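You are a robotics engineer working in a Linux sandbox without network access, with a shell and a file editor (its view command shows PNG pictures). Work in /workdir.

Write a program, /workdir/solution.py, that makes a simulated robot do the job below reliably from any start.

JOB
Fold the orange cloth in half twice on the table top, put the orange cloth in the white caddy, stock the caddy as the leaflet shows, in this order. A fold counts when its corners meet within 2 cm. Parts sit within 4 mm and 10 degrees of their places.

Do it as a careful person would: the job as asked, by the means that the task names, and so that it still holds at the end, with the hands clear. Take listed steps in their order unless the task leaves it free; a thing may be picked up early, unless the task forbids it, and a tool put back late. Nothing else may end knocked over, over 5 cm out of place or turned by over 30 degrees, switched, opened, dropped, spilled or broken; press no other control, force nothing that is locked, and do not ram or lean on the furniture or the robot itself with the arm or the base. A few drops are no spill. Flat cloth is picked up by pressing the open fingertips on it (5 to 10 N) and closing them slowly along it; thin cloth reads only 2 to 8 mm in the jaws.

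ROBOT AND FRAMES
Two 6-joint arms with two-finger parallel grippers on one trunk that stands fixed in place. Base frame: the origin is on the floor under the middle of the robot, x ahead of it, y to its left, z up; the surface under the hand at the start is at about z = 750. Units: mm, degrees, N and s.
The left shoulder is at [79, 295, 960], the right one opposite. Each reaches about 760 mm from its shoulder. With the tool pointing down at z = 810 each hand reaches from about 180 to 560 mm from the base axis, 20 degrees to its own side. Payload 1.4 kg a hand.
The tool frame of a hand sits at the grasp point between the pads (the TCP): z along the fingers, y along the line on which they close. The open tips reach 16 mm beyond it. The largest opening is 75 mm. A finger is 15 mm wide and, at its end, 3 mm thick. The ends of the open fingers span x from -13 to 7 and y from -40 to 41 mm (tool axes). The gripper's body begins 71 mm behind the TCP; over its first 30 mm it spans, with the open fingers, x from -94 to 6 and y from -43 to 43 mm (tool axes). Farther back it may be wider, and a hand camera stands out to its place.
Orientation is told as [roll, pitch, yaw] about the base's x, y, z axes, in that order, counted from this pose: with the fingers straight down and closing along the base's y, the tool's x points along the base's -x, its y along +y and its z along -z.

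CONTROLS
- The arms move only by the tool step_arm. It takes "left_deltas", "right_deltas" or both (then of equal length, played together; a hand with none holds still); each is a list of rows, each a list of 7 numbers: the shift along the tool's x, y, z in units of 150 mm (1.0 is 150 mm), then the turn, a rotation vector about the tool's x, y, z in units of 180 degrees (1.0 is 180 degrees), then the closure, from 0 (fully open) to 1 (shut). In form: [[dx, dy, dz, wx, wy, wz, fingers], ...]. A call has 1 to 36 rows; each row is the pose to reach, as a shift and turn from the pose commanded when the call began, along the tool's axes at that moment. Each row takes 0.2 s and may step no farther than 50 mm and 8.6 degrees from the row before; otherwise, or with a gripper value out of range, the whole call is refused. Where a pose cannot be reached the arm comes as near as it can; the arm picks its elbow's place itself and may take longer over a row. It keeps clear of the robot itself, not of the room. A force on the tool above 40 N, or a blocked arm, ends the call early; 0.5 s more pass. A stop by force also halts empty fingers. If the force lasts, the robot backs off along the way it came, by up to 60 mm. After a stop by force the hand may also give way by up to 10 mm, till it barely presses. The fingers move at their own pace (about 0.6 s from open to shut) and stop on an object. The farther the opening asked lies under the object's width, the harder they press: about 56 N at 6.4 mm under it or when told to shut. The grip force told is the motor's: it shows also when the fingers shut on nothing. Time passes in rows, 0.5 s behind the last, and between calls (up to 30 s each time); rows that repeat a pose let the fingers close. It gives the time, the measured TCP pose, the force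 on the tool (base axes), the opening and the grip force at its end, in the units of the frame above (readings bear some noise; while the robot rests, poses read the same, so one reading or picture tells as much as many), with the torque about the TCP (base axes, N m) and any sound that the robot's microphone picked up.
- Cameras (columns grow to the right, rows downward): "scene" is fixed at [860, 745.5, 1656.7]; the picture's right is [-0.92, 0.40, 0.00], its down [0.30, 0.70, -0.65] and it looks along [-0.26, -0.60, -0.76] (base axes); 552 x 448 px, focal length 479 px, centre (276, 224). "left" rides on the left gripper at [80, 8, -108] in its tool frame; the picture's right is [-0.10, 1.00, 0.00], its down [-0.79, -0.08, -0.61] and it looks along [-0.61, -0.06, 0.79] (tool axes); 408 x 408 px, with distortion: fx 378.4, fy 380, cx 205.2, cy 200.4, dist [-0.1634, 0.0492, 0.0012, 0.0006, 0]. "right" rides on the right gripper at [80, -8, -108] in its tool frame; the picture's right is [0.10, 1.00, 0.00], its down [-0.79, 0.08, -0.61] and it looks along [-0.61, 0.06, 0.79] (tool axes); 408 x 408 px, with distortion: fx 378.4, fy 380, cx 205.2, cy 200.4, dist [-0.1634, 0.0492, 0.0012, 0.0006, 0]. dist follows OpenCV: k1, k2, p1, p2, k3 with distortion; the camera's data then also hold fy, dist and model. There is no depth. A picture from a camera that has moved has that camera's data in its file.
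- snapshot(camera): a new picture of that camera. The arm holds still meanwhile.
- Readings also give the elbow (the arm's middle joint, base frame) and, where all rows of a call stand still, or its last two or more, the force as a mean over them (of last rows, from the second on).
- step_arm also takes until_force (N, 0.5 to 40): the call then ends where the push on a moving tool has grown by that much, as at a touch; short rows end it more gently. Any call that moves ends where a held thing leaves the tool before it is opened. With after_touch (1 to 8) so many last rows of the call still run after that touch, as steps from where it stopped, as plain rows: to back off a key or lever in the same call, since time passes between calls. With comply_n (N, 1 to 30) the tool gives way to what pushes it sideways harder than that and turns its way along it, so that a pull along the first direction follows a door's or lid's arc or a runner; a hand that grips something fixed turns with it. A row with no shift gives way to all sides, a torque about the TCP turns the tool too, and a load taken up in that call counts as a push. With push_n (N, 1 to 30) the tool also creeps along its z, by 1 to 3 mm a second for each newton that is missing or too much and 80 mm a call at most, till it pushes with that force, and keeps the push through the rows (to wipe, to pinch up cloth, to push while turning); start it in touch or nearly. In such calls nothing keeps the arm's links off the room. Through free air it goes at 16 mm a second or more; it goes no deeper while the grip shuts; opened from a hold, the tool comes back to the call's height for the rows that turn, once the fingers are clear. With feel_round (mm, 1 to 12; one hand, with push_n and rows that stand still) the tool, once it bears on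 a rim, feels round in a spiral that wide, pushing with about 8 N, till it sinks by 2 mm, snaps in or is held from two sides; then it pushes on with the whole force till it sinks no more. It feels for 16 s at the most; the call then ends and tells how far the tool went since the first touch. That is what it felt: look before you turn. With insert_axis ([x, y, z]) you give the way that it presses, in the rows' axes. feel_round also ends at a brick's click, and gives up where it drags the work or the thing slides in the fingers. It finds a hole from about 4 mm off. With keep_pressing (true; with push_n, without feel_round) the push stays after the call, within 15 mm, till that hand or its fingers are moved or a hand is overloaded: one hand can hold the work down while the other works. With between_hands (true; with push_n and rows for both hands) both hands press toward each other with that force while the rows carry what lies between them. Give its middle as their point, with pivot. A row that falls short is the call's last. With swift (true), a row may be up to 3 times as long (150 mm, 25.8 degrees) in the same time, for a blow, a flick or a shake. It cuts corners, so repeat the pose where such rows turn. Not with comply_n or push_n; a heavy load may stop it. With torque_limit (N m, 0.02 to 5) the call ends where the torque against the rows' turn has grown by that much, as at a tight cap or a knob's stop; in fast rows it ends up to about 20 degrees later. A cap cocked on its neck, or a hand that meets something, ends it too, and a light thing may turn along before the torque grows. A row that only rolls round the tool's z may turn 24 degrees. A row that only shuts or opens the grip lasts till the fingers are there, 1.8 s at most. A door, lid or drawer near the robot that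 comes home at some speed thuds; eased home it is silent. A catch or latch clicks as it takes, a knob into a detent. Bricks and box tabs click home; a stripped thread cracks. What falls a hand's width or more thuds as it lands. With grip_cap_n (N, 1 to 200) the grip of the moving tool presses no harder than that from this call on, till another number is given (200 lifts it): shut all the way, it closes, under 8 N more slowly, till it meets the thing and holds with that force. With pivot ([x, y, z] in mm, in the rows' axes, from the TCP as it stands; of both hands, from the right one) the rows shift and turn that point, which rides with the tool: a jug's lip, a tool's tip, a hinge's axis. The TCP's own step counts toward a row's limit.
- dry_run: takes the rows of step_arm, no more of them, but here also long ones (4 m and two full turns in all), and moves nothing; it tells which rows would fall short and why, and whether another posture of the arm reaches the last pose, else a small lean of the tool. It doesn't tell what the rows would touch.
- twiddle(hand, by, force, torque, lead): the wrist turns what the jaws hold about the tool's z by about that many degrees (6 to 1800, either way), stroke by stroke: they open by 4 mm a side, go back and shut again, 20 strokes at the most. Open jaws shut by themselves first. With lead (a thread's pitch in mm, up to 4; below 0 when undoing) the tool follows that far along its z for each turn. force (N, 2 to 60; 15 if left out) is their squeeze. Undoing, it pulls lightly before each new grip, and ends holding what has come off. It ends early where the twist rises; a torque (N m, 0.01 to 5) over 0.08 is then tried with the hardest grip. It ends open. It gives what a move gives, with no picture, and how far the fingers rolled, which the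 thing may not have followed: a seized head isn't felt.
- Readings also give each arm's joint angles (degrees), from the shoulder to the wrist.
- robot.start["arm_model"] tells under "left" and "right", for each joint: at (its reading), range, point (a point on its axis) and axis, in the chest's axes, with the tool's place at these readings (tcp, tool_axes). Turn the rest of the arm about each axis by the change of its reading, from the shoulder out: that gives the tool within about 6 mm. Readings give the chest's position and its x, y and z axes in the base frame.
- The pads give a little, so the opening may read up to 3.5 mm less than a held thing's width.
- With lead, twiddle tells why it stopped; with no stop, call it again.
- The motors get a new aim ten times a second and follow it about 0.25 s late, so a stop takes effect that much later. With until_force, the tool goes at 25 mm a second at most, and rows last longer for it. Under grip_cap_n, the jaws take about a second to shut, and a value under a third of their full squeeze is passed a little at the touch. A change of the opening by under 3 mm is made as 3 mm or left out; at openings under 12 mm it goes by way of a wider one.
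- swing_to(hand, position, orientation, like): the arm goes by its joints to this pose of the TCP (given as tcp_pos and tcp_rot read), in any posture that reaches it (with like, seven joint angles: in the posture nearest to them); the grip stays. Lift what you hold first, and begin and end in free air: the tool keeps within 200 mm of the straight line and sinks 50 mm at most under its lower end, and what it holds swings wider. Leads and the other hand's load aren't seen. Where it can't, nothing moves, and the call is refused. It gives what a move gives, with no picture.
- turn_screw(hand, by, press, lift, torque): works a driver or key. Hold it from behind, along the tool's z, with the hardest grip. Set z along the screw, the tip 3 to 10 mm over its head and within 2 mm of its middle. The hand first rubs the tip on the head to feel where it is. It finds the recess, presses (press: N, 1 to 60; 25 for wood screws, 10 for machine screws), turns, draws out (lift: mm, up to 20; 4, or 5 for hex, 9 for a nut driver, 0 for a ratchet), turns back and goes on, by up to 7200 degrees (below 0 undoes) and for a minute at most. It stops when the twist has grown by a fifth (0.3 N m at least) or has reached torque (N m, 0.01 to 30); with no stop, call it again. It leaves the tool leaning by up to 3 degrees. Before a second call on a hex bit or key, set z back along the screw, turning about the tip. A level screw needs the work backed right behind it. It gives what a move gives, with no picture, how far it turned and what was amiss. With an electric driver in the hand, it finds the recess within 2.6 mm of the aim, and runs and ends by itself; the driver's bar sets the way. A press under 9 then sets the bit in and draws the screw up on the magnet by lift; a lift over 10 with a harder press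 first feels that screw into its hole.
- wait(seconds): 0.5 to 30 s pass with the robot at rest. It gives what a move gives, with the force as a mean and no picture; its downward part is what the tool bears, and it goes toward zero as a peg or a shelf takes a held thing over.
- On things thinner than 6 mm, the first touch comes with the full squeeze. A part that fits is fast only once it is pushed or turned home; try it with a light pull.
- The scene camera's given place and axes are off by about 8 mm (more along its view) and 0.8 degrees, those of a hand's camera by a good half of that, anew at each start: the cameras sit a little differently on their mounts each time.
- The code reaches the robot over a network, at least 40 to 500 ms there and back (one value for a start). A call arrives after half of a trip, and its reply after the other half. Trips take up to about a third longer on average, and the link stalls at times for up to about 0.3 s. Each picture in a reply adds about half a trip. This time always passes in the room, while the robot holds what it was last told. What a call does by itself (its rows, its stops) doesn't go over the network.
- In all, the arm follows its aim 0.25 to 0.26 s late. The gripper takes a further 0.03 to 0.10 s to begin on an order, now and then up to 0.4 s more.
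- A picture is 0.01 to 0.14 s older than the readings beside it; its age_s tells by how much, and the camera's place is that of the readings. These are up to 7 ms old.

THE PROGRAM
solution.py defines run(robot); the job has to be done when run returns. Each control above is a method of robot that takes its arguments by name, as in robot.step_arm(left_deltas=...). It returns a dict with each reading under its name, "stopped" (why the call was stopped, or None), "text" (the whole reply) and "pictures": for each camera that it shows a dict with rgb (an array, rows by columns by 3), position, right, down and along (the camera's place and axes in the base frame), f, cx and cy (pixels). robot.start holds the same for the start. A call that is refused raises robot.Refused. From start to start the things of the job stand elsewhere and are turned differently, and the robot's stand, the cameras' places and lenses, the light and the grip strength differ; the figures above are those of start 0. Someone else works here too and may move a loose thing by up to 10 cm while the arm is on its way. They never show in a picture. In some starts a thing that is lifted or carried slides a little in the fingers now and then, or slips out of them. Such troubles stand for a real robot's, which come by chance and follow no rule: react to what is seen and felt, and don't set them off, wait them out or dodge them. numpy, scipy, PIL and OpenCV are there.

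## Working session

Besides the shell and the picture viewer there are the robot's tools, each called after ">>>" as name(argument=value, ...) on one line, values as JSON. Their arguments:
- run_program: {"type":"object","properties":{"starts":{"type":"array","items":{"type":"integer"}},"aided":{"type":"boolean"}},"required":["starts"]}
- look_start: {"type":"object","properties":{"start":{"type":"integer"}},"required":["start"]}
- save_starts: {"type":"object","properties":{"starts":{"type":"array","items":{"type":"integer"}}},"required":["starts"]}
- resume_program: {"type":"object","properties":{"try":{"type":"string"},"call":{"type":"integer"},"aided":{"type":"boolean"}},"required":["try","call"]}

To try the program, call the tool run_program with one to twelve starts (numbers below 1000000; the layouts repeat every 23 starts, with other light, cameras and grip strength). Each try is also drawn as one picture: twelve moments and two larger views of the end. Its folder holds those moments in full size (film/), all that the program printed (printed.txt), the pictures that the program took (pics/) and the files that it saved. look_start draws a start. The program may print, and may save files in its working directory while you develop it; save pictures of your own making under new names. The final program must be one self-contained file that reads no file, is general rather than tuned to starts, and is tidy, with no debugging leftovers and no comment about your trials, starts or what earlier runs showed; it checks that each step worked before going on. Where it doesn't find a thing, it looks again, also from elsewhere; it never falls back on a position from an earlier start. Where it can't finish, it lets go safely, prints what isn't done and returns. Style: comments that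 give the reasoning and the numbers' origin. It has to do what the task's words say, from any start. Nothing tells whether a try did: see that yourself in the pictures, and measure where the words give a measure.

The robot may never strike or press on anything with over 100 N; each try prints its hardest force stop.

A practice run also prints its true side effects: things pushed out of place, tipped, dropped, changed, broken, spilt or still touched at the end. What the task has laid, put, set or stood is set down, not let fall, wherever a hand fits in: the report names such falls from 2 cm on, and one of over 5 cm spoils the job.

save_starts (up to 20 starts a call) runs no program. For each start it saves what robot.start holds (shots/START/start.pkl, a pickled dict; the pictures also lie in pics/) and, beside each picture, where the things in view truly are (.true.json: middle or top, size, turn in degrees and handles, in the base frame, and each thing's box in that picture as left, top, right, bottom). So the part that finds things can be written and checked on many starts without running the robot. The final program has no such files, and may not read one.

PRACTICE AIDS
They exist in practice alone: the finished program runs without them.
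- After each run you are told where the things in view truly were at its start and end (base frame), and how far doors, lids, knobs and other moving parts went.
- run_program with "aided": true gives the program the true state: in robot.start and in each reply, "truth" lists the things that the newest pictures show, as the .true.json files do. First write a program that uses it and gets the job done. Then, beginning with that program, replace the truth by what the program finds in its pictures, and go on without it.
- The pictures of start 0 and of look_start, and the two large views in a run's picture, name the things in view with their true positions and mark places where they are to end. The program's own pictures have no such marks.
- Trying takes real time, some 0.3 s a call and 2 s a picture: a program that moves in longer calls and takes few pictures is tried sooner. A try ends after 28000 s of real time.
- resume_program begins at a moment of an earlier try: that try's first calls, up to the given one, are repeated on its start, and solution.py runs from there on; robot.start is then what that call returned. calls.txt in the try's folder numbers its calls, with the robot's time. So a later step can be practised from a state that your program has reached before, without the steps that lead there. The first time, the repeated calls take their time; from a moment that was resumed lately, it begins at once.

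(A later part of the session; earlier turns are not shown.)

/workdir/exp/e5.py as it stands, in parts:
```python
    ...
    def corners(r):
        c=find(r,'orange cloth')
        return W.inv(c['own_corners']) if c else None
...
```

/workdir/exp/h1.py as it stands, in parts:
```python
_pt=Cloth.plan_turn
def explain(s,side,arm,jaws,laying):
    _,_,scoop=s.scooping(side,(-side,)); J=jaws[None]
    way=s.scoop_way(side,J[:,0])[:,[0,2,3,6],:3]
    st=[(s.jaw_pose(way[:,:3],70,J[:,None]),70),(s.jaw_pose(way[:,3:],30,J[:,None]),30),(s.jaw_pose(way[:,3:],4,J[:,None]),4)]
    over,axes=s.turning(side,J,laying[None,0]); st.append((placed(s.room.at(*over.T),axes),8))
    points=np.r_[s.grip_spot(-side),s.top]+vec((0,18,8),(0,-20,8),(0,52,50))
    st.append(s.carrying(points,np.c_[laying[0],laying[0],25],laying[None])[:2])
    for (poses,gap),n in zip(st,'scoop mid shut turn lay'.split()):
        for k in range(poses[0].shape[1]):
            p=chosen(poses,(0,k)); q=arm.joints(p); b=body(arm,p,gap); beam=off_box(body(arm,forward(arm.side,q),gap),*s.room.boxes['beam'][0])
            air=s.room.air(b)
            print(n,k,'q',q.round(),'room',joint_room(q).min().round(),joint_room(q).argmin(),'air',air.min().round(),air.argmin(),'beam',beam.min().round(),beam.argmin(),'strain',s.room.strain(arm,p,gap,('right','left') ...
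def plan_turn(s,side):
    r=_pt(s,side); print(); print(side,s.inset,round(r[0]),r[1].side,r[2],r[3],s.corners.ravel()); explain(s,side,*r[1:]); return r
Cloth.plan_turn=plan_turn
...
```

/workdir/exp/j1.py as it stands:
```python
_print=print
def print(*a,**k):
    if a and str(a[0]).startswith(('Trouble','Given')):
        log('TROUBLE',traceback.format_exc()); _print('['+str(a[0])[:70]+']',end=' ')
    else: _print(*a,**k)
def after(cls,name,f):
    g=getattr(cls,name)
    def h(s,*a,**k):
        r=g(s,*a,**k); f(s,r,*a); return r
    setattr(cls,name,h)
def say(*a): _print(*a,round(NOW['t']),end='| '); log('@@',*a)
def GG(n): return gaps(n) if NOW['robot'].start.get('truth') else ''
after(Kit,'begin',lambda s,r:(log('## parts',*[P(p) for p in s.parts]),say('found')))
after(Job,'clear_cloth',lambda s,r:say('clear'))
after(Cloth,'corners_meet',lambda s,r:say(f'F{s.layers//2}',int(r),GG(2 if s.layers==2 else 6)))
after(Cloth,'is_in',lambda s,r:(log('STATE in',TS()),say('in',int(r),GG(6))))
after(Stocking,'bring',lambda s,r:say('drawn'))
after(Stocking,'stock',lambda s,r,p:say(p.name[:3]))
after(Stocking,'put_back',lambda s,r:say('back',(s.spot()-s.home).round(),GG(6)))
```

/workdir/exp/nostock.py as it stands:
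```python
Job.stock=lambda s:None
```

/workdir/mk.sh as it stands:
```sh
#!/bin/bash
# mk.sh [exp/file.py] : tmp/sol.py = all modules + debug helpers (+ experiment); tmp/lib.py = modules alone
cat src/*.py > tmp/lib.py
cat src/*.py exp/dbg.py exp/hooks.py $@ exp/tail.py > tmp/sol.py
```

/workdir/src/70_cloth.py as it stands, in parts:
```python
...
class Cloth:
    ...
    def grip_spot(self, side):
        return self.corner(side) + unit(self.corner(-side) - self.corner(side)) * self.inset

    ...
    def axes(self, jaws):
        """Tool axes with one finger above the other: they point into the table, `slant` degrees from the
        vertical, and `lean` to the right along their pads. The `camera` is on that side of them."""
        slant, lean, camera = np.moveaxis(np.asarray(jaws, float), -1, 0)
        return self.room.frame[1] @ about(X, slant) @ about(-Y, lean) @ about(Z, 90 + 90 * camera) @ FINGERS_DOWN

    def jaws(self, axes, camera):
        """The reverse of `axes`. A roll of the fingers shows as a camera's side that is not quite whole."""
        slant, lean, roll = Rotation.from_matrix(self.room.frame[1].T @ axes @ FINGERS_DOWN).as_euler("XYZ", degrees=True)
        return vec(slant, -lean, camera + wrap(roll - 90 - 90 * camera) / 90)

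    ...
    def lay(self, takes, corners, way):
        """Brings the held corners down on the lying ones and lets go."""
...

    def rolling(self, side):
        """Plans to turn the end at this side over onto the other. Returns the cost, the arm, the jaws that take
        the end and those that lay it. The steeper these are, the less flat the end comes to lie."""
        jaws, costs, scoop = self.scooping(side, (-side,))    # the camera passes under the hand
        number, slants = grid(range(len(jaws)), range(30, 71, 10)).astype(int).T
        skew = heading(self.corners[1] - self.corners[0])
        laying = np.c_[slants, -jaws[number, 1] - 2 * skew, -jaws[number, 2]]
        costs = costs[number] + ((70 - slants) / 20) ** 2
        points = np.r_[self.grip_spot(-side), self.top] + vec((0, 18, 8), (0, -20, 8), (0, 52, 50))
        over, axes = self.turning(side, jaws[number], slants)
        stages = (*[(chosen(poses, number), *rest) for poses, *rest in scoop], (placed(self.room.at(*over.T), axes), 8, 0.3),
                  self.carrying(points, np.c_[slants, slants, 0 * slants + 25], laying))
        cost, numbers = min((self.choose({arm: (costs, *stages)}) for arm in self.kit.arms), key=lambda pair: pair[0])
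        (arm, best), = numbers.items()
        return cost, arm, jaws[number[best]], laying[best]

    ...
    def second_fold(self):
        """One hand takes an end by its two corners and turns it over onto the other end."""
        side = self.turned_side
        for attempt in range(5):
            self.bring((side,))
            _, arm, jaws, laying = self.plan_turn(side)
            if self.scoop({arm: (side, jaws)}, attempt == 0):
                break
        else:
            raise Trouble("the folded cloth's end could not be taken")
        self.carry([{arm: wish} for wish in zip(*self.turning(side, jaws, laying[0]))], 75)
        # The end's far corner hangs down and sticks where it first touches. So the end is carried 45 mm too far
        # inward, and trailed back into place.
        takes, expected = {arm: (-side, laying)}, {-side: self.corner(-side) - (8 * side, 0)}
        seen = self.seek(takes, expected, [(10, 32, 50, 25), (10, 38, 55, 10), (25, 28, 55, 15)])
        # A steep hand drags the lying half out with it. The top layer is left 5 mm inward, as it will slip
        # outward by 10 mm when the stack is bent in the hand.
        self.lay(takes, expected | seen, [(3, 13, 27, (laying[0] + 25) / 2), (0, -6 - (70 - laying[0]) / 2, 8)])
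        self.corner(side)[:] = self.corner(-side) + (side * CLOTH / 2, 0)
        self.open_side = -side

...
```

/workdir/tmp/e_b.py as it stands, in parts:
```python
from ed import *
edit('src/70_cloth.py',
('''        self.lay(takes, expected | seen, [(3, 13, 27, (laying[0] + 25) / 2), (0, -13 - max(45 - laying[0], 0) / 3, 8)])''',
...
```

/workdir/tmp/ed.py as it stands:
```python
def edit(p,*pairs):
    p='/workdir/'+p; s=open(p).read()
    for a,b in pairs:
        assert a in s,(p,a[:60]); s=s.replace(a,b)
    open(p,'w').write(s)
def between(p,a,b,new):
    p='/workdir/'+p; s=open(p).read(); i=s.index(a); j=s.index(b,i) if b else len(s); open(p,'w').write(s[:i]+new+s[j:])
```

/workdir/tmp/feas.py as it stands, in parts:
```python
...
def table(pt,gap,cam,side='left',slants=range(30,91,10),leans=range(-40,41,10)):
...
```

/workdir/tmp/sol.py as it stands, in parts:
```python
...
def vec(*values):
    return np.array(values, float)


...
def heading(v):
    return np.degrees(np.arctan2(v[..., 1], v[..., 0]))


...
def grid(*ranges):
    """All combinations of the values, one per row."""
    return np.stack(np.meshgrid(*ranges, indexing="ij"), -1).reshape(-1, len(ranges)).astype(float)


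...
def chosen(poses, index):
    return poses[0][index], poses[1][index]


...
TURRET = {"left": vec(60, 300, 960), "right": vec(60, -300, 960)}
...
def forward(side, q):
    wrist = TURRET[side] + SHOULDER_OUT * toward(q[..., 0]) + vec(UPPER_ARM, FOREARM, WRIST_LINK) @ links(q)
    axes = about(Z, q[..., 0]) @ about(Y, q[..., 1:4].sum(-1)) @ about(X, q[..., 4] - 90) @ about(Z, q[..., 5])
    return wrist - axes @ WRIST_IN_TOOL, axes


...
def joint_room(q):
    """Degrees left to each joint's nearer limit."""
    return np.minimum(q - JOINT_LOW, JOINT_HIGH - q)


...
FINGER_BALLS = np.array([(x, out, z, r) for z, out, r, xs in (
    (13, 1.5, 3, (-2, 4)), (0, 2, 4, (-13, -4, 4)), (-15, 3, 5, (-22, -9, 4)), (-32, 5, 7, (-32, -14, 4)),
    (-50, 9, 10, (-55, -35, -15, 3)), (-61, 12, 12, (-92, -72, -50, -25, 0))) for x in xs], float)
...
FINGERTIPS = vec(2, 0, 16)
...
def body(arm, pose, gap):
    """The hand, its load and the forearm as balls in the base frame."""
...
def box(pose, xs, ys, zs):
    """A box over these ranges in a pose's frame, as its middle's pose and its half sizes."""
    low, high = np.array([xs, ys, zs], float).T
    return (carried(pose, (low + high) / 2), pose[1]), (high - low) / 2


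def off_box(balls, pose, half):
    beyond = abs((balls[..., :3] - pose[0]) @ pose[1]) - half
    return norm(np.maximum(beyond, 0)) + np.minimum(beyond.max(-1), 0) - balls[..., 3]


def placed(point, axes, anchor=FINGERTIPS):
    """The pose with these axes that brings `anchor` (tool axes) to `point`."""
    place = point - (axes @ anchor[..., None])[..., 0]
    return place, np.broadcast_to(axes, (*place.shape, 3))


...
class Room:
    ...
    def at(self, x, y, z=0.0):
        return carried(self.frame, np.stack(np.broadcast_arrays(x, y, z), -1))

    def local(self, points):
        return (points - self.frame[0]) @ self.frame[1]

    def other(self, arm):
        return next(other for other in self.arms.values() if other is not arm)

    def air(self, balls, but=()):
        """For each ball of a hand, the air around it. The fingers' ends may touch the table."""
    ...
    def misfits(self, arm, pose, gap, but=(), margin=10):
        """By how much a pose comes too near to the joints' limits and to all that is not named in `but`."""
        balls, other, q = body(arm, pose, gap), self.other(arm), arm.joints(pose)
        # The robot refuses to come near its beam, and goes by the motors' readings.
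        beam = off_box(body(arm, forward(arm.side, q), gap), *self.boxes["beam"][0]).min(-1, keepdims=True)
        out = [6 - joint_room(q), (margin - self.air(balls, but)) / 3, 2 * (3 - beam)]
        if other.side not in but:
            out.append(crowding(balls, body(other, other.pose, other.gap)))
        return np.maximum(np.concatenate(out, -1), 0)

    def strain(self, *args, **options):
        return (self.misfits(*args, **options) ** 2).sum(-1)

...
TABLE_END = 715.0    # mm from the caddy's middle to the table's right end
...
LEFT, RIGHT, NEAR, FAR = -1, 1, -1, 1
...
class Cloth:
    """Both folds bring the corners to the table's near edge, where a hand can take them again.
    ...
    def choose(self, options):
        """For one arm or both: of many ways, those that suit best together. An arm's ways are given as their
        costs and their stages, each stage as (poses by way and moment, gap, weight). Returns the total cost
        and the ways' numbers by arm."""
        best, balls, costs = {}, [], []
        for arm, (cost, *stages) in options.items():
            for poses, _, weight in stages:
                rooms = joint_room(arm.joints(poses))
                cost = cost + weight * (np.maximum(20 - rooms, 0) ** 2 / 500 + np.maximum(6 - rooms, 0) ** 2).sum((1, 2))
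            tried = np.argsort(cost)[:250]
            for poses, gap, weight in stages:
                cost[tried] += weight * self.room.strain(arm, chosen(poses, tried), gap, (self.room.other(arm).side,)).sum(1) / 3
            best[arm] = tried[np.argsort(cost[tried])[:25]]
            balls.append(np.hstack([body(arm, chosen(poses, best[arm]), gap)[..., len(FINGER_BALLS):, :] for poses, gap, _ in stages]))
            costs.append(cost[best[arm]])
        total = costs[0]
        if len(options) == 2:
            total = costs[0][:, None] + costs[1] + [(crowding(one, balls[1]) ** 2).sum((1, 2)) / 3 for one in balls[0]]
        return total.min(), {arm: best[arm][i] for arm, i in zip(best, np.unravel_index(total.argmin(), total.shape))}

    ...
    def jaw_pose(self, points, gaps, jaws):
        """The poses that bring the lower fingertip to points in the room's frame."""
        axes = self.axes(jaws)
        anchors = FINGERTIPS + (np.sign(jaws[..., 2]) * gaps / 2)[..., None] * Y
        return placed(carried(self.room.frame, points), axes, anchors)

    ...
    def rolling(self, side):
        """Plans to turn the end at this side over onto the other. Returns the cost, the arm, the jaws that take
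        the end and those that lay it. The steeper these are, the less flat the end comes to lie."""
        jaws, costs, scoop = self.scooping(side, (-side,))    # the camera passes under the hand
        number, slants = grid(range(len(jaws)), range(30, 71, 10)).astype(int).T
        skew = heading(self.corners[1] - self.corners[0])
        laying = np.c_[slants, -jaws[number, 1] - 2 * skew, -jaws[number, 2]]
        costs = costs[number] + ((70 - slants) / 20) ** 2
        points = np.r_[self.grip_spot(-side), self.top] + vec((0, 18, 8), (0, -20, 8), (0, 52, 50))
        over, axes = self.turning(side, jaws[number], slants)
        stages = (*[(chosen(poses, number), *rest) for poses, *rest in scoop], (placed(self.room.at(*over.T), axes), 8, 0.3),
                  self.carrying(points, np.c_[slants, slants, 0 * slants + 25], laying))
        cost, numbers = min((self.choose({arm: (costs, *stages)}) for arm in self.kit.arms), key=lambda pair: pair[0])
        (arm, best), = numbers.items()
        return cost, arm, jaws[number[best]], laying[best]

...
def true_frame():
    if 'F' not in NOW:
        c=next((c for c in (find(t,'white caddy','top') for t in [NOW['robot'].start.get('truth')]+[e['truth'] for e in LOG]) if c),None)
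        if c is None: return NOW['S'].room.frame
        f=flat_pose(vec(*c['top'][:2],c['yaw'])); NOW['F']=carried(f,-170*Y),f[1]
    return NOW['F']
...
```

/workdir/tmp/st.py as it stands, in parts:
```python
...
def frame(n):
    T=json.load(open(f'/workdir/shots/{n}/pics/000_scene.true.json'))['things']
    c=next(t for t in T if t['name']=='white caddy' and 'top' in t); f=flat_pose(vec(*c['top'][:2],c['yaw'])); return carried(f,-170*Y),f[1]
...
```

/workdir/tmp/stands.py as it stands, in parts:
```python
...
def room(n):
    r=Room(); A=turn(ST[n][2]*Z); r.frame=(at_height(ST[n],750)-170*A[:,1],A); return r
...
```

```bash
cd /workdir; grep -n "##\|STATE\|TROUBLE\|contrive" runs/043_start2527/log.txt | cut -c1-260 | sed -n 1,200p | tail -60; cat exp/hooks.py | head -80
```

```text
260: 211.7 c93 ## choose 143900.5 0.3s
261: 211.7 c93 ## plan_turn 22.0 364.4 1 left [ 30. -40.  -1.] [40.  45.7  1. ] 2.1s
273: 234.9 c100 ## scoop False [('l', 1, array([ 30., -40.,  -1.]), 74.8, array([368.8,  -1.7,  34.1]), None)]
275: 234.9 c101 STATE scooped 31 T 143,-6,9 375,-42,34 367,-39,25 137,2,3
283: 239.7 c103 ## measure [138.8  -3.3 379.9 -31.1] T 143,-6,9 380,-28,-25 372,-26,-34 137,2,3 0.1s
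284: 239.7 c103 ## choose 1.0 0.2s
290: 249.0 c106 ## has_moved False 0.0s
292: 249.0 c107 ## has_moved False 0.0s
303: 258.7 c112 ## drag [177.8  17.4 348.6  15.7] [178.4  18.8 348.3  26.2] 0.3s
313: 267.6 c115 ## measure [138.3  -3.1 385.9 -24.6] T 143,-5,9 386,-27,-11 378,-28,-20 137,3,3 0.1s
314: 267.6 c115 ## choose 1.0 0.2s
320: 278.5 c118 ## has_moved False 0.0s
322: 278.5 c119 ## has_moved False 0.0s
343: 293.6 c129 ## drag [177.6  18.6 352.   15.9] [179.3  18.8 353.2  20.6] 0.4s
353: 303.6 c132 ## measure [140.6  -3.9 388.2 -24.8] T 145,-6,9 388,-25,-4 380,-27,-13 139,2,3 0.1s
354: 303.6 c132 ## choose 0.9 0.2s
360: 314.0 c135 ## has_moved False 0.0s
362: 314.0 c136 ## has_moved False 0.0s
383: 329.1 c146 ## drag [179.9  17.8 354.3  15.9] [179.3  18.8 353.2  21. ] 0.4s
393: 339.0 c149 ## measure [137.2  -0.8 387.2 -23.3] T 142,-3,9 387,-23,1 379,-25,-6 135,5,3 0.1s
394: 339.0 c149 ## choose 366.2 0.4s
395: 339.0 c149 ## choose 161097.9 0.4s
396: 339.0 c149 ## choose 552.1 0.4s
397: 339.0 c149 ## choose 162195.7 0.4s
398: 339.0 c149 ## choose 664.2 0.4s
399: 339.0 c149 ## choose 164566.7 0.4s
400: 339.0 c149 ## plan_turn 22.0 366.2 1 left [ 30. -40.  -1.] [40.  50.3  1. ] 2.3s
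411: 358.0 c155 ## scoop True [('l', 1, array([ 30., -40.,  -1.]), 7.0, array([363.9,  -2.6,  14.7]), array([ 23.7, -17.7]))]
413: 358.0 c156 STATE scooped 43 T 141,0,9 378,-15,30 373,-11,22 136,8,3
414: 358.0 c156   contrive {'l': (([335.,  -2.,  66.]), ([9., 0., 1.]), 0.0)}
415: 358.0 c156   contrive {'l': (([302.,   6.,  87.]), ([12.,  4.,  4.]), 0.0)}
416: 358.0 c156   contrive {'l': (([262.,  20.,  99.]), ([1., 9., 0.]), 0.0)}
417: 358.0 c156   contrive {'l': (([223.,  33.,  99.]), ([-11.,   3.,  -2.]), 0.0)}
422: 371.8 c160 ## rim_below 790 T 137,4,9 144,41,86 150,46,74 135,9,3 0.0s
424: 371.8 c160 ## seek {-1: array([137.8,   5.4])} 0.1s
425: 371.8 c160   contrive {'l': (([162.,   8.,  20.]), ([-16.,  -3.,   5.]), 0.0)}
427: 375.1 c161   contrive {'l': (([162.,   8.,  20.]), ([-16.,  -3.,   5.]), 0.0)}
430: 376.3 c163 STATE laid [(([162.3,  10.1,  21.9]), ([ 23.7, -17.7]), ([18.6, 44.6,  0.8]))] 45 T 138,-6,8 146,1,47 152,7,35 135,-1,3
433: 379.9 c165 STATE free 46 T 139,-12,7 152,-47,-21 163,-49,-3 136,-6,2
434: 379.9 c165 ## lay {-1: array([137.8,   5.4])} 0.1s
453: 392.2 c171 ## measure [160.9 -44.8 283.4 -33.1] T 139,-12,7 152,-47,-21 163,-49,-3 136,-6,2 0.3s
460: 394.8 c173 ## locate [ -0.8 199.6   0. ] 0.2s
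467: 397.6 c175 ## measure [158.8 -49.9 279.6 -26.8] T 139,-12,7 152,-47,-21 163,-49,-3 136,-6,2 0.1s
468: 397.6 c175 ## choose 0.0 0.1s
469: 397.6 c175 ## choose 10340.3 0.1s
473: 402.6 c177 ## has_moved False 0.0s
479: 410.9 c182 ## drag [209.  15.] [219.2  41.5] 0.3s
486: 413.7 c184 ## measure [180.  -26.3 297.4  10.2] T 148,12,9 164,-24,-18 175,-29,4 145,15,3 0.1s
487: 413.7 c184 ## choose 187.5 0.2s
488: 413.7 c184 ## choose 46146.9 0.2s
495: 417.7 c187 ## has_moved False 0.0s
497: 420.1 c188 TROUBLE Traceback (most recent call last):
505:    r=_scoop(s,takes,wary); log('## scoop',r,[(a.side[0],t[0],t[1],a.gap,s.tip(a),s.hooks.get(a)) for a,t in takes.items()]); print('s',*[a.gap for a in takes],end=' ')
536: 427.1 c192 ## measure [169.8 -27.6 288.9   2.9] T 148,12,9 164,-24,-18 175,-29,4 145,15,3 0.2s
537: 427.1 c192 ## choose 189.5 0.2s
538: 427.1 c192 ## choose 46281.2 0.2s
545: 434.1 c195 TROUBLE Traceback (most recent call last):
553:    r=_scoop(s,takes,wary); log('## scoop',r,[(a.side[0],t[0],t[1],a.gap,s.tip(a),s.hooks.get(a)) for a,t in takes.items()]); print('s',*[a.gap for a in takes],end=' ')
572: 434.1 c195 TROUBLE Traceback (most recent call last):
591:    r=_scoop(s,takes,wary); log('## scoop',r,[(a.side[0],t[0],t[1],a.gap,s.tip(a),s.hooks.get(a)) for a,t in takes.items()]); print('s',*[a.gap for a in takes],end=' ')
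TN=dict(zip(OUTLINES,('sealed blue spray','small refill bottle','small water bottle','orange funnel','neck brush')))
def P(part): return None if part.pose is None else (loc(part.pose[0]),part.pose[1][:,2].round(2))
def hook(cls,name,show):
    f=getattr(cls,name)
    def g(s,*a,**k):
        t=time.process_time(); r=f(s,*a,**k); log('##',name,*show(s,r,*a),f'{time.process_time()-t:.1f}s'); return r
    setattr(cls,name,g)
def tl(l): return round(np.degrees(np.arctan2(-l[1][2,0],-l[1][2,2])))
hook(Kit,'check',lambda s,r,p,v,pose,*a:(p.name,round(r[1],2),loc(r[0][0]),r[0][0]-pose[0],p.level))
hook(Kit,'plan',lambda s,r,p,*a:(p.name,r and (r[0].side,tl(r[1]),r[1][0].round(),loc(r[2][0]))))
hook(Kit,'in_hand',lambda s,r,v,*a:(r,s.hold[0],round(heading(s.hold[1][::-2,2]),1),loc(s.held[0])))
hook(Stocking,'sight_seat',lambda s,r,p,*a:(None if r is None else (r-s.seat(p),loc(r)),))
hook(Stocking,'sits',lambda s,r,p,v,*a:(p.name,r))
hook(Stocking,'wall_grip',lambda s,r,*a:(r[0].side,r[1][0],tl(r[1])))
hook(Stocking,'locate',lambda s,r,*a:(s.spot(),))
def true_frame():
    if 'F' not in NOW:
        c=next((c for c in (find(t,'white caddy','top') for t in [NOW['robot'].start.get('truth')]+[e['truth'] for e in LOG]) if c),None)
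        if c is None: return NOW['S'].room.frame
        f=flat_pose(vec(*c['top'][:2],c['yaw'])); NOW['F']=carried(f,-170*Y),f[1]
    return NOW['F']
def TC(truth=None):
    c=find(truth or NOW['truth'],'orange cloth')
    if c is None: return None
    F=true_frame(); C=(vec(*c['own_corners'])-F[0])@F[1]
    if 'idx' not in NOW: NOW['idx']=[int((C[:,:2]@d).argmax()) for d in((-1,-1),(1,-1),(1,1),(-1,1))]
    return C[NOW['idx']]
def TS():
    if not NOW['robot'].start.get('truth'): return ''
    C=TC(); return '' if C is None else 'T '+' '.join(','.join(str(round(x)) for x in c) for c in C)
def state(tag,arm=None):
    if not NOW['robot'].start.get('truth'): return
    if arm: NOW['S'].picture(arm)
    else: scene()
    log('STATE',tag,len(LOG)-1,TS())
def gaps(n):
    C=TC(); return None if C is None else [round(norm((C[i]-C[j])[:2])) for i,j in((0,3),(1,2),(0,1),(2,3),(0,2),(1,3))[:n]]
hook(Cloth,'measure',lambda s,r,*a:(s.corners.ravel(),TS()))
hook(Cloth,'rim_below',lambda s,r,*a:(len(r[0]),TS()))
hook(Cloth,'has_moved',lambda s,r,*a:(r,))
hook(Cloth,'plan_turn',lambda s,r,*a:(s.inset,round(r[0],1),a[0],r[1].side,r[2],r[3]))
hook(Cloth,'seek',lambda s,r,*a:(r,))
hook(Cloth,'lay',lambda s,r,*a:(a[1],))
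hook(Cloth,'choose',lambda s,r,*a:(round(r[0],1),))
hook(Cloth,'drag',lambda s,r,*a:(a[0].ravel(),a[1].ravel()))
_cc=cloth_corner
def cloth_corner(*a):
    r=_cc(*a); log('corner',a[1:],r); return r
_scoop=Cloth.scoop
def scoop(s,takes,wary):
    r=_scoop(s,takes,wary); log('## scoop',r,[(a.side[0],t[0],t[1],a.gap,s.tip(a),s.hooks.get(a)) for a,t in takes.items()]); print('s',*[a.gap for a in takes],end=' ')
    state('scooped',next(iter(takes)))
    return r
Cloth.scoop=scoop
_lg=Cloth.let_go
def let_go(s,jaws,*r):
    state('laid '+str([(s.tip(a),s.hooks[a],s.jaws(a.pose[1],jaws[a])) for a in jaws]).replace('array',''),next(iter(jaws)))
    _lg(s,jaws,*r); state('free',next(iter(jaws)))
Cloth.let_go=let_go
_con=Room.contrive
def contrive(s,w,*a):
    r=_con(s,w,*a); d={a.side[0]:(loc(w[a][0]).round(),turn_of(w[a][1].T@r[a][1]).round(),round(float(s.strain(a,r[a],4,('left','right'))),1)) for a in w}
    d={k:v for k,v in d.items() if abs(v[1]).max()>4 or v[2]>1}
    if d: log('  contrive',str(d).replace('array',''))
    return r
Room.contrive=contrive
def attempt(K,part,f):
    for k in range(4):
        try: return f(part)
        except Cramped as e: log('CRAMPED',e); print('[cramped]',end=' '); K.make_room(part)
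        except Trouble as e: log('TROUBLE',traceback.format_exc()); print(f'[{e}]',end=' '); K.after_trouble()
    raise Trouble('gave up')
```

```bash
cd /workdir; cat > exp/h2.py <<'EOF'
def plan_turn(s,side):
    arm=s.hands[LEFT]; print('frame',s.room.frame[0].round(),round(heading(s.room.frame[1][:,0]),1),'turret',s.room.local(TURRET['left']).round(),s.room.local(TURRET['right']).round())
    T=true_frame(); print('true',T[0].round(),round(heading(T[1][:,0]),1)); s.room.frame=T
    s.room.boxes['table']=[box(T,(-600,TABLE_END),(0,600),(-40,0))]
    for x,cam,z in ((162,1,20),(162,-1,20),(366,-1,20),(366,1,20)):
      for y in (-10,15,40):
        print('x',x,'cam',cam,'y',y,'rows slant 30..70, cols lean -70..70')
        for sl in (30,40,50,60,70):
            J=grid([sl],range(-70,71,10),[cam]); p=s.jaw_pose(vec(x,y,z),0*J[:,0],J)
            print(sl,' '.join('%4d'%min(v,9999) for v in s.room.strain(arm,p,8,('right','left'))))
    1/0
Cloth.plan_turn=plan_turn
EOF
./mk.sh exp/h2.py; python fake.py 20 2>&1 | grep -v "^ \|Traceback\|Zero" | cut -c1-170; grep -n '"table"' src/*.py
```

```text
frame [293. 610. 750.] -90.0 turret [ 310. -233.  210.] [ 910. -233.  210.]
true [293. 610. 750.] -90.0
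x 162 cam 1 y -10 rows slant 30..70, cols lean -70..70
30  141   79  194  157   20    0    0    0    0    0    0    0   13  324 1212
40 1289  862 1626 1089  542  100    0    0    4    3    2    0   14  278 1286
50 7042 7249 8022 8117 4083 2157   97  618 1851 2222 1753    3   26  306 1314
60 9999 9999 9999 9999 9999 6410  915 2577 5050 7040 2521    4   46  410 1456
70 9999 9999 9999 9999 9999 9999 9999 4986 8402 9999 2521    5   65  558 1617
x 162 cam 1 y 15 rows slant 30..70, cols lean -70..70
30  152   24    2    1    0    0    0    0    0    0    0    5  118  666 2011
40  132  135  231  270  105    0    0    0    0    0    0    9  129  719 1947
50 2891 4591 3417 2608 1531  993    8    0    0   15   52   14  151  750 1937
60 9291 9999 9999 9999 7944 6052 1137   23  390 1084 1428   26  170  746 2056
70 9999 9999 9999 9999 9999 9999 9999 2850 1603 2961 2522   42  198  851 2253
x 162 cam 1 y 40 rows slant 30..70, cols lean -70..70
30  152   24    0    0    0    0    0    0    0    0    0    6  180  871 2375
40  127   22   11   22    0    0    0    0    0    0    0   14  198  925 2329
50  140 1696 1737  759  172   10    0    0    0    0    0   32  244 1028 2353
60 5373 9761 9999 8715 5652 4207 1403  100    0    0    2   59  347 1158 2555
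70 9999 9999 9999 9999 9999 9999 9999 3343    0   17  114  106  343 1257 2952
x 162 cam -1 y -10 rows slant 30..70, cols lean -70..70
30  758  258   13    0   46   92   28  139  537 1242 2245 3463 4468 3369 2815
40  803  241 1018 1466  614  772  702  375  895 2075 3797 4743 2992 2123 1774
50  894 1442 5099 7518 5729 5655 5822 3484 3227 5224 7037 3558 1858 1120  984
60 1984 4601 9999 9999 9999 9999 9999 9999 9999 9999 8001 2649 1039  416  485
70 3523 9994 9999 9999 9999 9999 9999 9999 9999 9999 6605 2767  464   78  304
x 162 cam -1 y 15 rows slant 30..70, cols lean -70..70
30 1260  542  118    5    0    0    0   54  312  849 1709 2869 4229 3712 3044
40 1153  533  129   68   59  171  126   81  439 1220 2485 4123 3503 2401 1942
50 1018  559 1205 4071 3445 2042 1348 1005 1438 2006 3602 3523 2114 1312 1104
60  912  842 7233 9999 9999 9999 9387 5367 5907 3659 5230 2180  971  519  568
70  882 3028 9999 9999 9999 9999 9999 9999 9823 5303 5272 1129  220  111  368
x 162 cam -1 y 40 rows slant 30..70, cols lean -70..70
30 1308  653  143    5    0    0    0   15  174  572 1288 2354 3714 4072 3285
40 1203  632  162   14    0    3    0   21  233  792 1836 3373 4068 2702 2133
50 1068  625  190  301 1340  775  166   57  266 1022 2562 4446 2591 1531 1248
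60  957  568 1378 6942 9999 8988 5798 4358 3853 1443 3569 2792 1297  642  686
70  894  937 4640 9999 9999 9999 9999 9999 9832 5374 4156 1208  353  156  521
x 366 cam -1 y -10 rows slant 30..70, cols lean -70..70
30 1214  483   58    0    0    0    0    0   46  215  228   48  110 1234 3795
40 1254  426   50   52  175   84  176  167  837 1693 2013 1375  841 2368 4086
50 1290 1567 2347 2114 3186 2457 4111 3266 4556 9999 9999 6106 3837 7639 3117
60 2382 3984 6033 7902 9810 9358 9609 9999 9999 9999 9999 9999 9999 9999 3245
70 3902 6622 9767 9999 9999 9999 9999 9999 9999 9999 9999 9999 9999 9999 4462
x 366 cam -1 y 15 rows slant 30..70, cols lean -70..70
30 2355 1061  288   42    0    0    0    0    0    5    5    0   31  814 3172
40 2237 1074  270   44    0    0    0    3  245  575  567  199   75 1306 4602
50 2066 1113  306   98  709  857  650  921 1950 3759 3641 1663 1099 2235 3148
60 1971 1069 1031 1430 3931 5562 5973 5315 9976 9999 9999 9999 7342 5083 1602
70 1981 1641 2582 3570 8681 9999 9999 9999 9999 9999 9999 9999 9999 8440  583
x 366 cam -1 y 40 rows slant 30..70, cols lean -70..70
30 2904 1603  553  178    2    0    0    0    0    0    0    0    3  528 2621
40 2795 1492  453  135    1    0    0    0   18  112  101    5   14  813 3789
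50 2618 1526  430  145    7    2    3   40  386  879  821  291   25 1186 4027
60 2531 1438  511  205  300 2509 3224 4355 6185 8410 8319 5970 3284 1656 2331
70 2544 1490  673  312 3254 9999 9999 9999 9999 9999 9999 9999 9999 3390  868
x 366 cam 1 y -10 rows slant 30..70, cols lean -70..70
30 3208 4481 3129 1657  604   78   84  207  134    4    0    0   13  270 1113
40 2035 3254 5114 3357 1600  635 1125 1542 1250  439  176   55   19  262 1153
50 1781 5961 6005 8217 4703 3829 6121 9999 9182 3575 3297 2167 2331 1422 1195
60 2658 9999 9999 9999 9999 9999 9999 9999 9999 9999 9999 8075 6056 3943 2225
70 4407 9999 9999 9999 9999 9999 9999 9999 9999 9999 9999 9999 9861 6616 3580
x 366 cam 1 y 15 rows slant 30..70, cols lean -70..70
30 3525 4296 2497 1150  334   17    0    3    0    0    0    5  118  545 1578
40 2241 3492 3775 1834  572   85  367  556  355   49    0    9  129  539 1490
50 1235 2249 4631 3646 1733 1471 2376 3386 2296 1268  850  195  148  572 1398
60  541 2792 8965 9999 6087 6891 9999 9999 9999 7959 6820 3688  863  637 1258
70  261 4485 9999 9999 9999 9999 9999 9999 9999 9999 9999 8749 2455 1334 1082
x 366 cam 1 y 40 rows slant 30..70, cols lean -70..70
30 3930 3801 1988  788  176    0    0    0    0    0    0    5  143  662 1587
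40 2518 4080 2975 1219  291    5   46   98   32    0    0   14  162  642 1492
50 1428 2543 4421 1828  423  165  588  797  455  202   55   32  189  636 1388
60  649 1242 4169 6560 4246 4386 6955 8403 7074 6334 4857  433  224  577 1342
70  220  513 4795 9999 9999 9999 9999 9999 9999 9999 9999 5529  265  534 1185
20 time 64 cpu 1.6
src/25_shape.py:93:                if name == "table":
src/50_survey.py:90:            self.room.boxes["table"] = [box(self.room.frame, (-600, TABLE_END), (0, 900), (-100, 0))]
src/65_kit.py:311:        air = self.room.air(np.c_[self.level + 35 * Z, np.full(len(self.level), 18)], ("table", part.name))
src/65_kit.py:345:                if self.room.air(part.balls(), (part.name, "table")).min() > 5 and suits():
```

```bash
cd /workdir/tmp; cat > e_c.py <<'EOF'
from ed import *
edit('src/70_cloth.py',
('''        laying = np.c_[slants, -jaws[number, 1] - 2 * skew, -jaws[number, 2]]
        costs = costs[number] + ((70 - slants) / 20) ** 2
        points = np.r_[self.grip_spot(-side), self.top] + vec((0, 18, 8), (0, -20, 8), (0, 52, 50))
''','''        laying = np.c_[slants, np.clip(-jaws[number, 1] - 2 * skew, -42, 42), -jaws[number, 2]]
        heights = self.laying_height(laying)
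        costs = costs[number] + ((70 - slants) / 20) ** 2 + (heights / 12) ** 2
        points = np.r_[self.grip_spot(-side), self.top] + vec((0, 14, 0), (0, -20, 0), (0, 52, 40)) + heights[:, None, None] * Z
'''),
('''    def rolling(self, side):''','''    def laying_height(self, jaws):
        """Of the fingertips over the lying cloth: 8 mm, or what a leaning finger needs to keep its heel (the
        outermost of FINGER_BALLS) off the table."""
        up = self.axes(jaws)[..., 2, :]
        heel = up @ (vec(-92, 0, -61) - FINGERTIPS) - 14 * abs(up[..., 1]) - 12
        return np.maximum(8, 5 - heel - self.top)

    def rolling(self, side):'''),
('''        self.lay(takes, expected | seen, [(3, 13, 27, (laying[0] + 25) / 2), (0, -6 - (70 - laying[0]) / 2, 8)])''',
'''        up = self.laying_height(laying)
        self.lay(takes, expected | seen, [(3, 13, up + 19, (laying[0] + 25) / 2), (0, -6 - (70 - laying[0]) / 2, up)])'''),
)
edit('exp/h1.py',("vec((0,18,8),(0,-20,8),(0,52,50))","vec((0,14,0),(0,-20,0),(0,52,40))+s.laying_height(laying)*Z"),
("    r=_pt(s,side);","    s.room.frame=true_frame(); s.corners[(side+1)//2,1]=-21; s.corners[(1-side)//2,1]=-3; r=_pt(s,side);"),("s.corners.ravel())","s.corners.ravel(),s.laying_height(r[3]))"))
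EOF
python e_c.py; cd ..; ./mk.sh exp/h1.py; for k in 20; do python fake.py $k 2>&1 | grep -v "^ \|Traceback\|Zero" | cut -c1-170|tail -17; done;  for k in 0 1 3 4 5 16 6; do python fake.py $k 2>&1 | grep "^-\?1 " | cut -c1-170; done
```

```text
1 22.0 246 left [ 30. -40.  -1.] [40. 42.  1.] [142.  -3. 388. -21.] 18.34719088428519
scoop 0 q [-50.  28. 128.  44.  45.  20.] room 43.0 4 air 34.0 30 beam 35.0 39 strain 0.0
scoop 1 q [-50.  44. 128.  28.  45.  20.] room 43.0 4 air 4.0 30 beam 23.0 52 strain 6.0
scoop 2 q [-47.  45. 125.  27.  44.  25.] room 42.0 4 air -10.0 59 beam 45.0 58 strain 91.0
mid 0 q [-48.  42. 126.  30.  44.  23.] room 42.0 4 air 1.0 59 beam 39.0 52 strain 15.0
shut 0 q [-50.  43. 128.  29.  45.  21.] room 43.0 4 air -6.0 30 beam 27.0 52 strain 39.0
turn 0 q [-46.  16. 149.   8.  50.  23.] room 26.0 2 air 14.0 58 beam 14.0 58 strain 0.0
turn 1 q [-34. -13. 165.  -3.  60.  24.] room 10.0 2 air 3.0 58 beam 3.0 58 strain 6.0
turn 2 q [ -8. -35. 171.  -2.  83.  23.] room 4.0 2 air -9.0 58 beam -9.0 58 strain 581.0
turn 3 q [ 21. -31. 167.  -3. 110.  17.] room 8.0 2 air -13.0 58 beam -13.0 58 strain 1089.0
turn 4 q [ 39. -13. 157.  -2. 126.   7.] room 18.0 2 air -4.0 58 beam -4.0 58 strain 210.0
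turn 5 q [ 48.   7. 141.   8. 134.  -3.] room 34.0 2 air 21.0 58 beam 21.0 58 strain 0.0
lay 0 q [ 60.  52. 103.  56. 138.  -0.] room 32.0 3 air 8.0 30 beam 34.0 58 strain 1.0
lay 1 q [ 65.  52. 106.  58. 136.   6.] room 30.0 3 air 21.0 58 beam 21.0 58 strain 0.0
lay 2 q [ 52.  48.  93.  65. 131. -18.] room 23.0 3 air 39.0 31 beam 121.0 58 strain 0.0
20 time 64 cpu 5.3
-1 22.0 4 left [45. 10.  1.] [ 30.  -18.4  -1. ] [142. -21. 388.  -3.] 8.0
1 22.0 1 left [ 35. -10.  -1.] [70.  18.4  1. ] [142.  -3. 388. -21.] 8.0
-1 22.0 5 left [45. 10.  1.] [ 30.  -18.4  -1. ] [142. -21. 388.  -3.] 8.0
1 22.0 1 left [ 40. -10.  -1.] [70.  18.4  1. ] [142.  -3. 388. -21.] 8.0
1 time 36 cpu 4.5
-1 22.0 5 left [45. 10.  1.] [ 30.  -18.4  -1. ] [142. -21. 388.  -3.] 8.0
1 22.0 1 left [ 40. -10.  -1.] [70.  18.4  1. ] [142.  -3. 388. -21.] 8.0
-1 40.0 193 left [55. 10.  1.] [ 30.  -18.4  -1. ] [142. -21. 388.  -3.] 8.0
1 31.0 15 left [ 30. -10.  -1.] [60.  18.4  1. ] [142.  -3. 388. -21.] 8.0
-1 22.0 3 left [45. 10.  1.] [ 40.  -18.4  -1. ] [142. -21. 388.  -3.] 8.0
1 31.0 2 left [ 40. -10.  -1.] [70.  18.4  1. ] [142.  -3. 388. -21.] 8.0
-1 40.0 133 left [30. 10.  1.] [ 30.  -18.4  -1. ] [142. -21. 388.  -3.] 8.0
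1 31.0 10 left [ 30. -10.  -1.] [50.  18.4  1. ] [142.  -3. 388. -21.] 8.0
-1 22.0 5 right [45. 20.  1.] [ 30.  -28.4  -1. ] [142. -21. 388.  -3.] 8.0
1 22.0 5 right [ 35. -10.  -1.] [40.  18.4  1. ] [142.  -3. 388. -21.] 8.0
```

```bash
cd /workdir; cat > exp/h3.py <<'EOF'
def plan_turn(s,side):
    if side<0: return (1e9,)
    s.room.frame=true_frame(); s.corners[:,1]=(-3,-21); arm=s.hands[LEFT]
    for sl in (70,60,50):
      for lean in (42,):
        print('--',sl,lean); explain(s,side,arm,vec(30,-40,-1),vec(sl,lean,1))
    1/0
Cloth.plan_turn=plan_turn
EOF
./mk.sh exp/h1.py exp/h3.py; python fake.py 20 2>&1 | grep "^turn\|^lay\|^--" | cut -c1-170
```

```text
-- 70 42
turn 0 q [-45.  15. 149.  10.  53.  26.] room 26.0 2 air 23.0 58 beam 23.0 58 strain 0.0
turn 1 q [-30. -14. 163.   2.  67.  31.] room 12.0 2 air 15.0 58 beam 15.0 58 strain 0.0
turn 2 q [ -0. -33. 167.   4.  96.  36.] room 8.0 2 air 1.0 58 beam 1.0 58 strain 19.0
turn 3 q [ 29. -23. 161.   4. 125.  37.] room 14.0 2 air -13.0 58 beam -13.0 58 strain 1048.0
turn 4 q [ 46.  -2. 150.   7. 143.  32.] room 25.0 2 air -15.0 58 beam -15.0 58 strain 1379.0
turn 5 q [ 53.  18. 135.  15. 152.  24.] room 26.0 4 air -5.0 58 beam -5.0 58 strain 274.0
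lay 0 q [ 65.  63.  98.  69. 157.  39.] room 19.0 3 air 5.0 42 beam 7.0 58 strain 4.0
lay 1 q [ 70.  64. 100.  73. 152.  46.] room 15.0 3 air 7.0 58 beam 7.0 58 strain 1.0
lay 2 q [ 52.  48.  93.  65. 131. -18.] room 23.0 3 air 40.0 31 beam 121.0 48 strain 0.0
-- 60 42
turn 0 q [-45.  15. 149.   9.  52.  25.] room 26.0 2 air 20.0 58 beam 20.0 58 strain 0.0
turn 1 q [-31. -14. 164.   0.  65.  29.] room 11.0 2 air 10.0 58 beam 10.0 58 strain 0.0
turn 2 q [ -3. -34. 168.   2.  92.  32.] room 7.0 2 air -2.0 58 beam -2.0 58 strain 109.0
turn 3 q [ 27. -26. 164.   1. 121.  30.] room 11.0 2 air -13.0 58 beam -13.0 58 strain 1089.0
turn 4 q [ 44.  -6. 153.   2. 138.  23.] room 22.0 2 air -15.0 58 beam -15.0 58 strain 1310.0
turn 5 q [ 52.  14. 139.  10. 147.  14.] room 31.0 4 air -2.0 58 beam -2.0 58 strain 124.0
lay 0 q [ 63.  58. 102.  60. 151.  22.] room 27.0 4 air 7.0 30 beam 7.0 58 strain 2.0
lay 1 q [ 69.  58. 104.  65. 147.  30.] room 23.0 3 air 7.0 58 beam 7.0 58 strain 1.0
lay 2 q [ 52.  48.  93.  65. 131. -18.] room 23.0 3 air 40.0 31 beam 121.0 48 strain 0.0
-- 50 42
turn 0 q [-45.  15. 149.   9.  51.  24.] room 26.0 2 air 17.0 58 beam 17.0 58 strain 0.0
turn 1 q [-32. -14. 164.  -2.  63.  26.] room 11.0 2 air 7.0 58 beam 7.0 58 strain 1.0
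turn 2 q [ -5. -35. 170.  -0.  88.  28.] room 5.0 2 air -5.0 58 beam -5.0 58 strain 293.0
turn 3 q [ 24. -28. 165.  -2. 115.  23.] room 10.0 2 air -13.0 58 beam -13.0 58 strain 1089.0
turn 4 q [ 42. -10. 155.  -1. 132.  15.] room 20.0 2 air -10.0 58 beam -10.0 58 strain 715.0
turn 5 q [ 50.  10. 141.   8. 140.   5.] room 34.0 2 air 8.0 58 beam 8.0 58 strain 0.0
lay 0 q [ 62.  54. 103.  56. 145.  10.] room 32.0 3 air 7.0 30 beam 16.0 58 strain 1.0
lay 1 q [ 67.  54. 106.  60. 142.  17.] room 28.0 3 air 11.0 58 beam 11.0 58 strain 0.0
lay 2 q [ 52.  48.  93.  65. 131. -18.] room 23.0 3 air 40.0 31 beam 121.0 48 strain 0.0
```

```bash
cd /workdir/tmp; cat > e_d.py <<'EOF'
from ed import *
edit('src/70_cloth.py',
('''each stage as (poses by way and moment, gap, weight). Returns the total cost
        and the ways' numbers by arm."""''','''each stage as (poses by way and moment, gap, weight, names of what to ignore).
        Returns the total cost and the ways' numbers by arm."""'''),
("            for poses, _, weight in stages:","            for poses, _, weight, *_ in stages:"),
('''            for poses, gap, weight in stages:
                cost[tried] += weight * self.room.strain(arm, chosen(poses, tried), gap, (self.room.other(arm).side,)).sum(1) / 3''',
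'''            for poses, gap, weight, *but in stages:
                cost[tried] += weight * self.room.strain(arm, chosen(poses, tried), gap, (self.room.other(arm).side, *but)).sum(1) / 3'''),
("for poses, gap, _ in stages]))","for poses, gap, *_ in stages]))"),
('''        stages = (*[(chosen(poses, number), *rest) for poses, *rest in scoop], (placed(self.room.at(*over.T), axes), 8, 0.3),
''','''        stages = (*[(chosen(poses, number), *rest) for poses, *rest in scoop],
                  (placed(self.room.at(*over.T), axes), 8, 0.3, "beam"),    # a slight lean lifts the camera over that
'''))
edit('src/25_shape.py',
('''        beam = off_box(body(arm, forward(arm.side, q), gap), *self.boxes["beam"][0]).min(-1, keepdims=True)
        out = [6 - joint_room(q), (margin - self.air(balls, but)) / 3, 2 * (3 - beam)]
''','''        beam = off_box(body(arm, forward(arm.side, q), gap), *self.boxes["beam"][0]).min(-1, keepdims=True)
        out = [6 - joint_room(q), (margin - self.air(balls, but)) / 3, 2 * (3 - beam) * ("beam" not in but)]
'''))
EOF
python e_d.py; cd ..; ./mk.sh exp/h1.py; for k in 20 13 0 1 3 4 5 16 6; do python fake.py $k 2>&1 | grep "^1 2\|^1 3\|^1 4" | cut -c1-170; done; ./mk.sh exp/j1.py exp/nostock.py; cp tmp/sol.py solution.py; python fake.py 0 20 2>&1 | tail -5|cut -c1-400
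```

```text
1 22.0 43 left [ 35. -40.  -1.] [70. 42.  1.] [142.  -3. 388. -21.] 20.09704592614878
1 22.0 38 left [ 30. -40.  -1.] [60. 42.  1.] [142.  -3. 388. -21.] 19.96241837096879
1 22.0 1 left [ 35. -10.  -1.] [70.  18.4  1. ] [142.  -3. 388. -21.] 8.0
1 22.0 1 left [ 40. -10.  -1.] [70.  18.4  1. ] [142.  -3. 388. -21.] 8.0
1 22.0 1 left [ 40. -10.  -1.] [70.  18.4  1. ] [142.  -3. 388. -21.] 8.0
1 31.0 15 left [ 30. -10.  -1.] [60.  18.4  1. ] [142.  -3. 388. -21.] 8.0
1 31.0 2 left [ 40. -10.  -1.] [70.  18.4  1. ] [142.  -3. 388. -21.] 8.0
1 31.0 10 left [ 30. -10.  -1.] [50.  18.4  1. ] [142.  -3. 388. -21.] 8.0
1 22.0 5 right [ 35. -10.  -1.] [40.  18.4  1. ] [142.  -3. 388. -21.] 8.0
found 13| clear 38| s 2.7 2.7 s 5.4 s 10.8 in 0 [242, 246, 248, 216, 338, 334] 262| Not done: spray in its hole, refill bottle in its hole, water bottle in its hole, funnel in its hole, brush in its hole
0 time 269 cpu 10.2
found 14| clear 64| s 2.7 2.7 s 5.4 s 10.8 in 0 [242, 246, 248, 215, 338, 334] 290| Not done: spray in its hole, refill bottle in its hole, water bottle in its hole, funnel in its hole, brush in its hole
20 time 296 cpu 11.2
```

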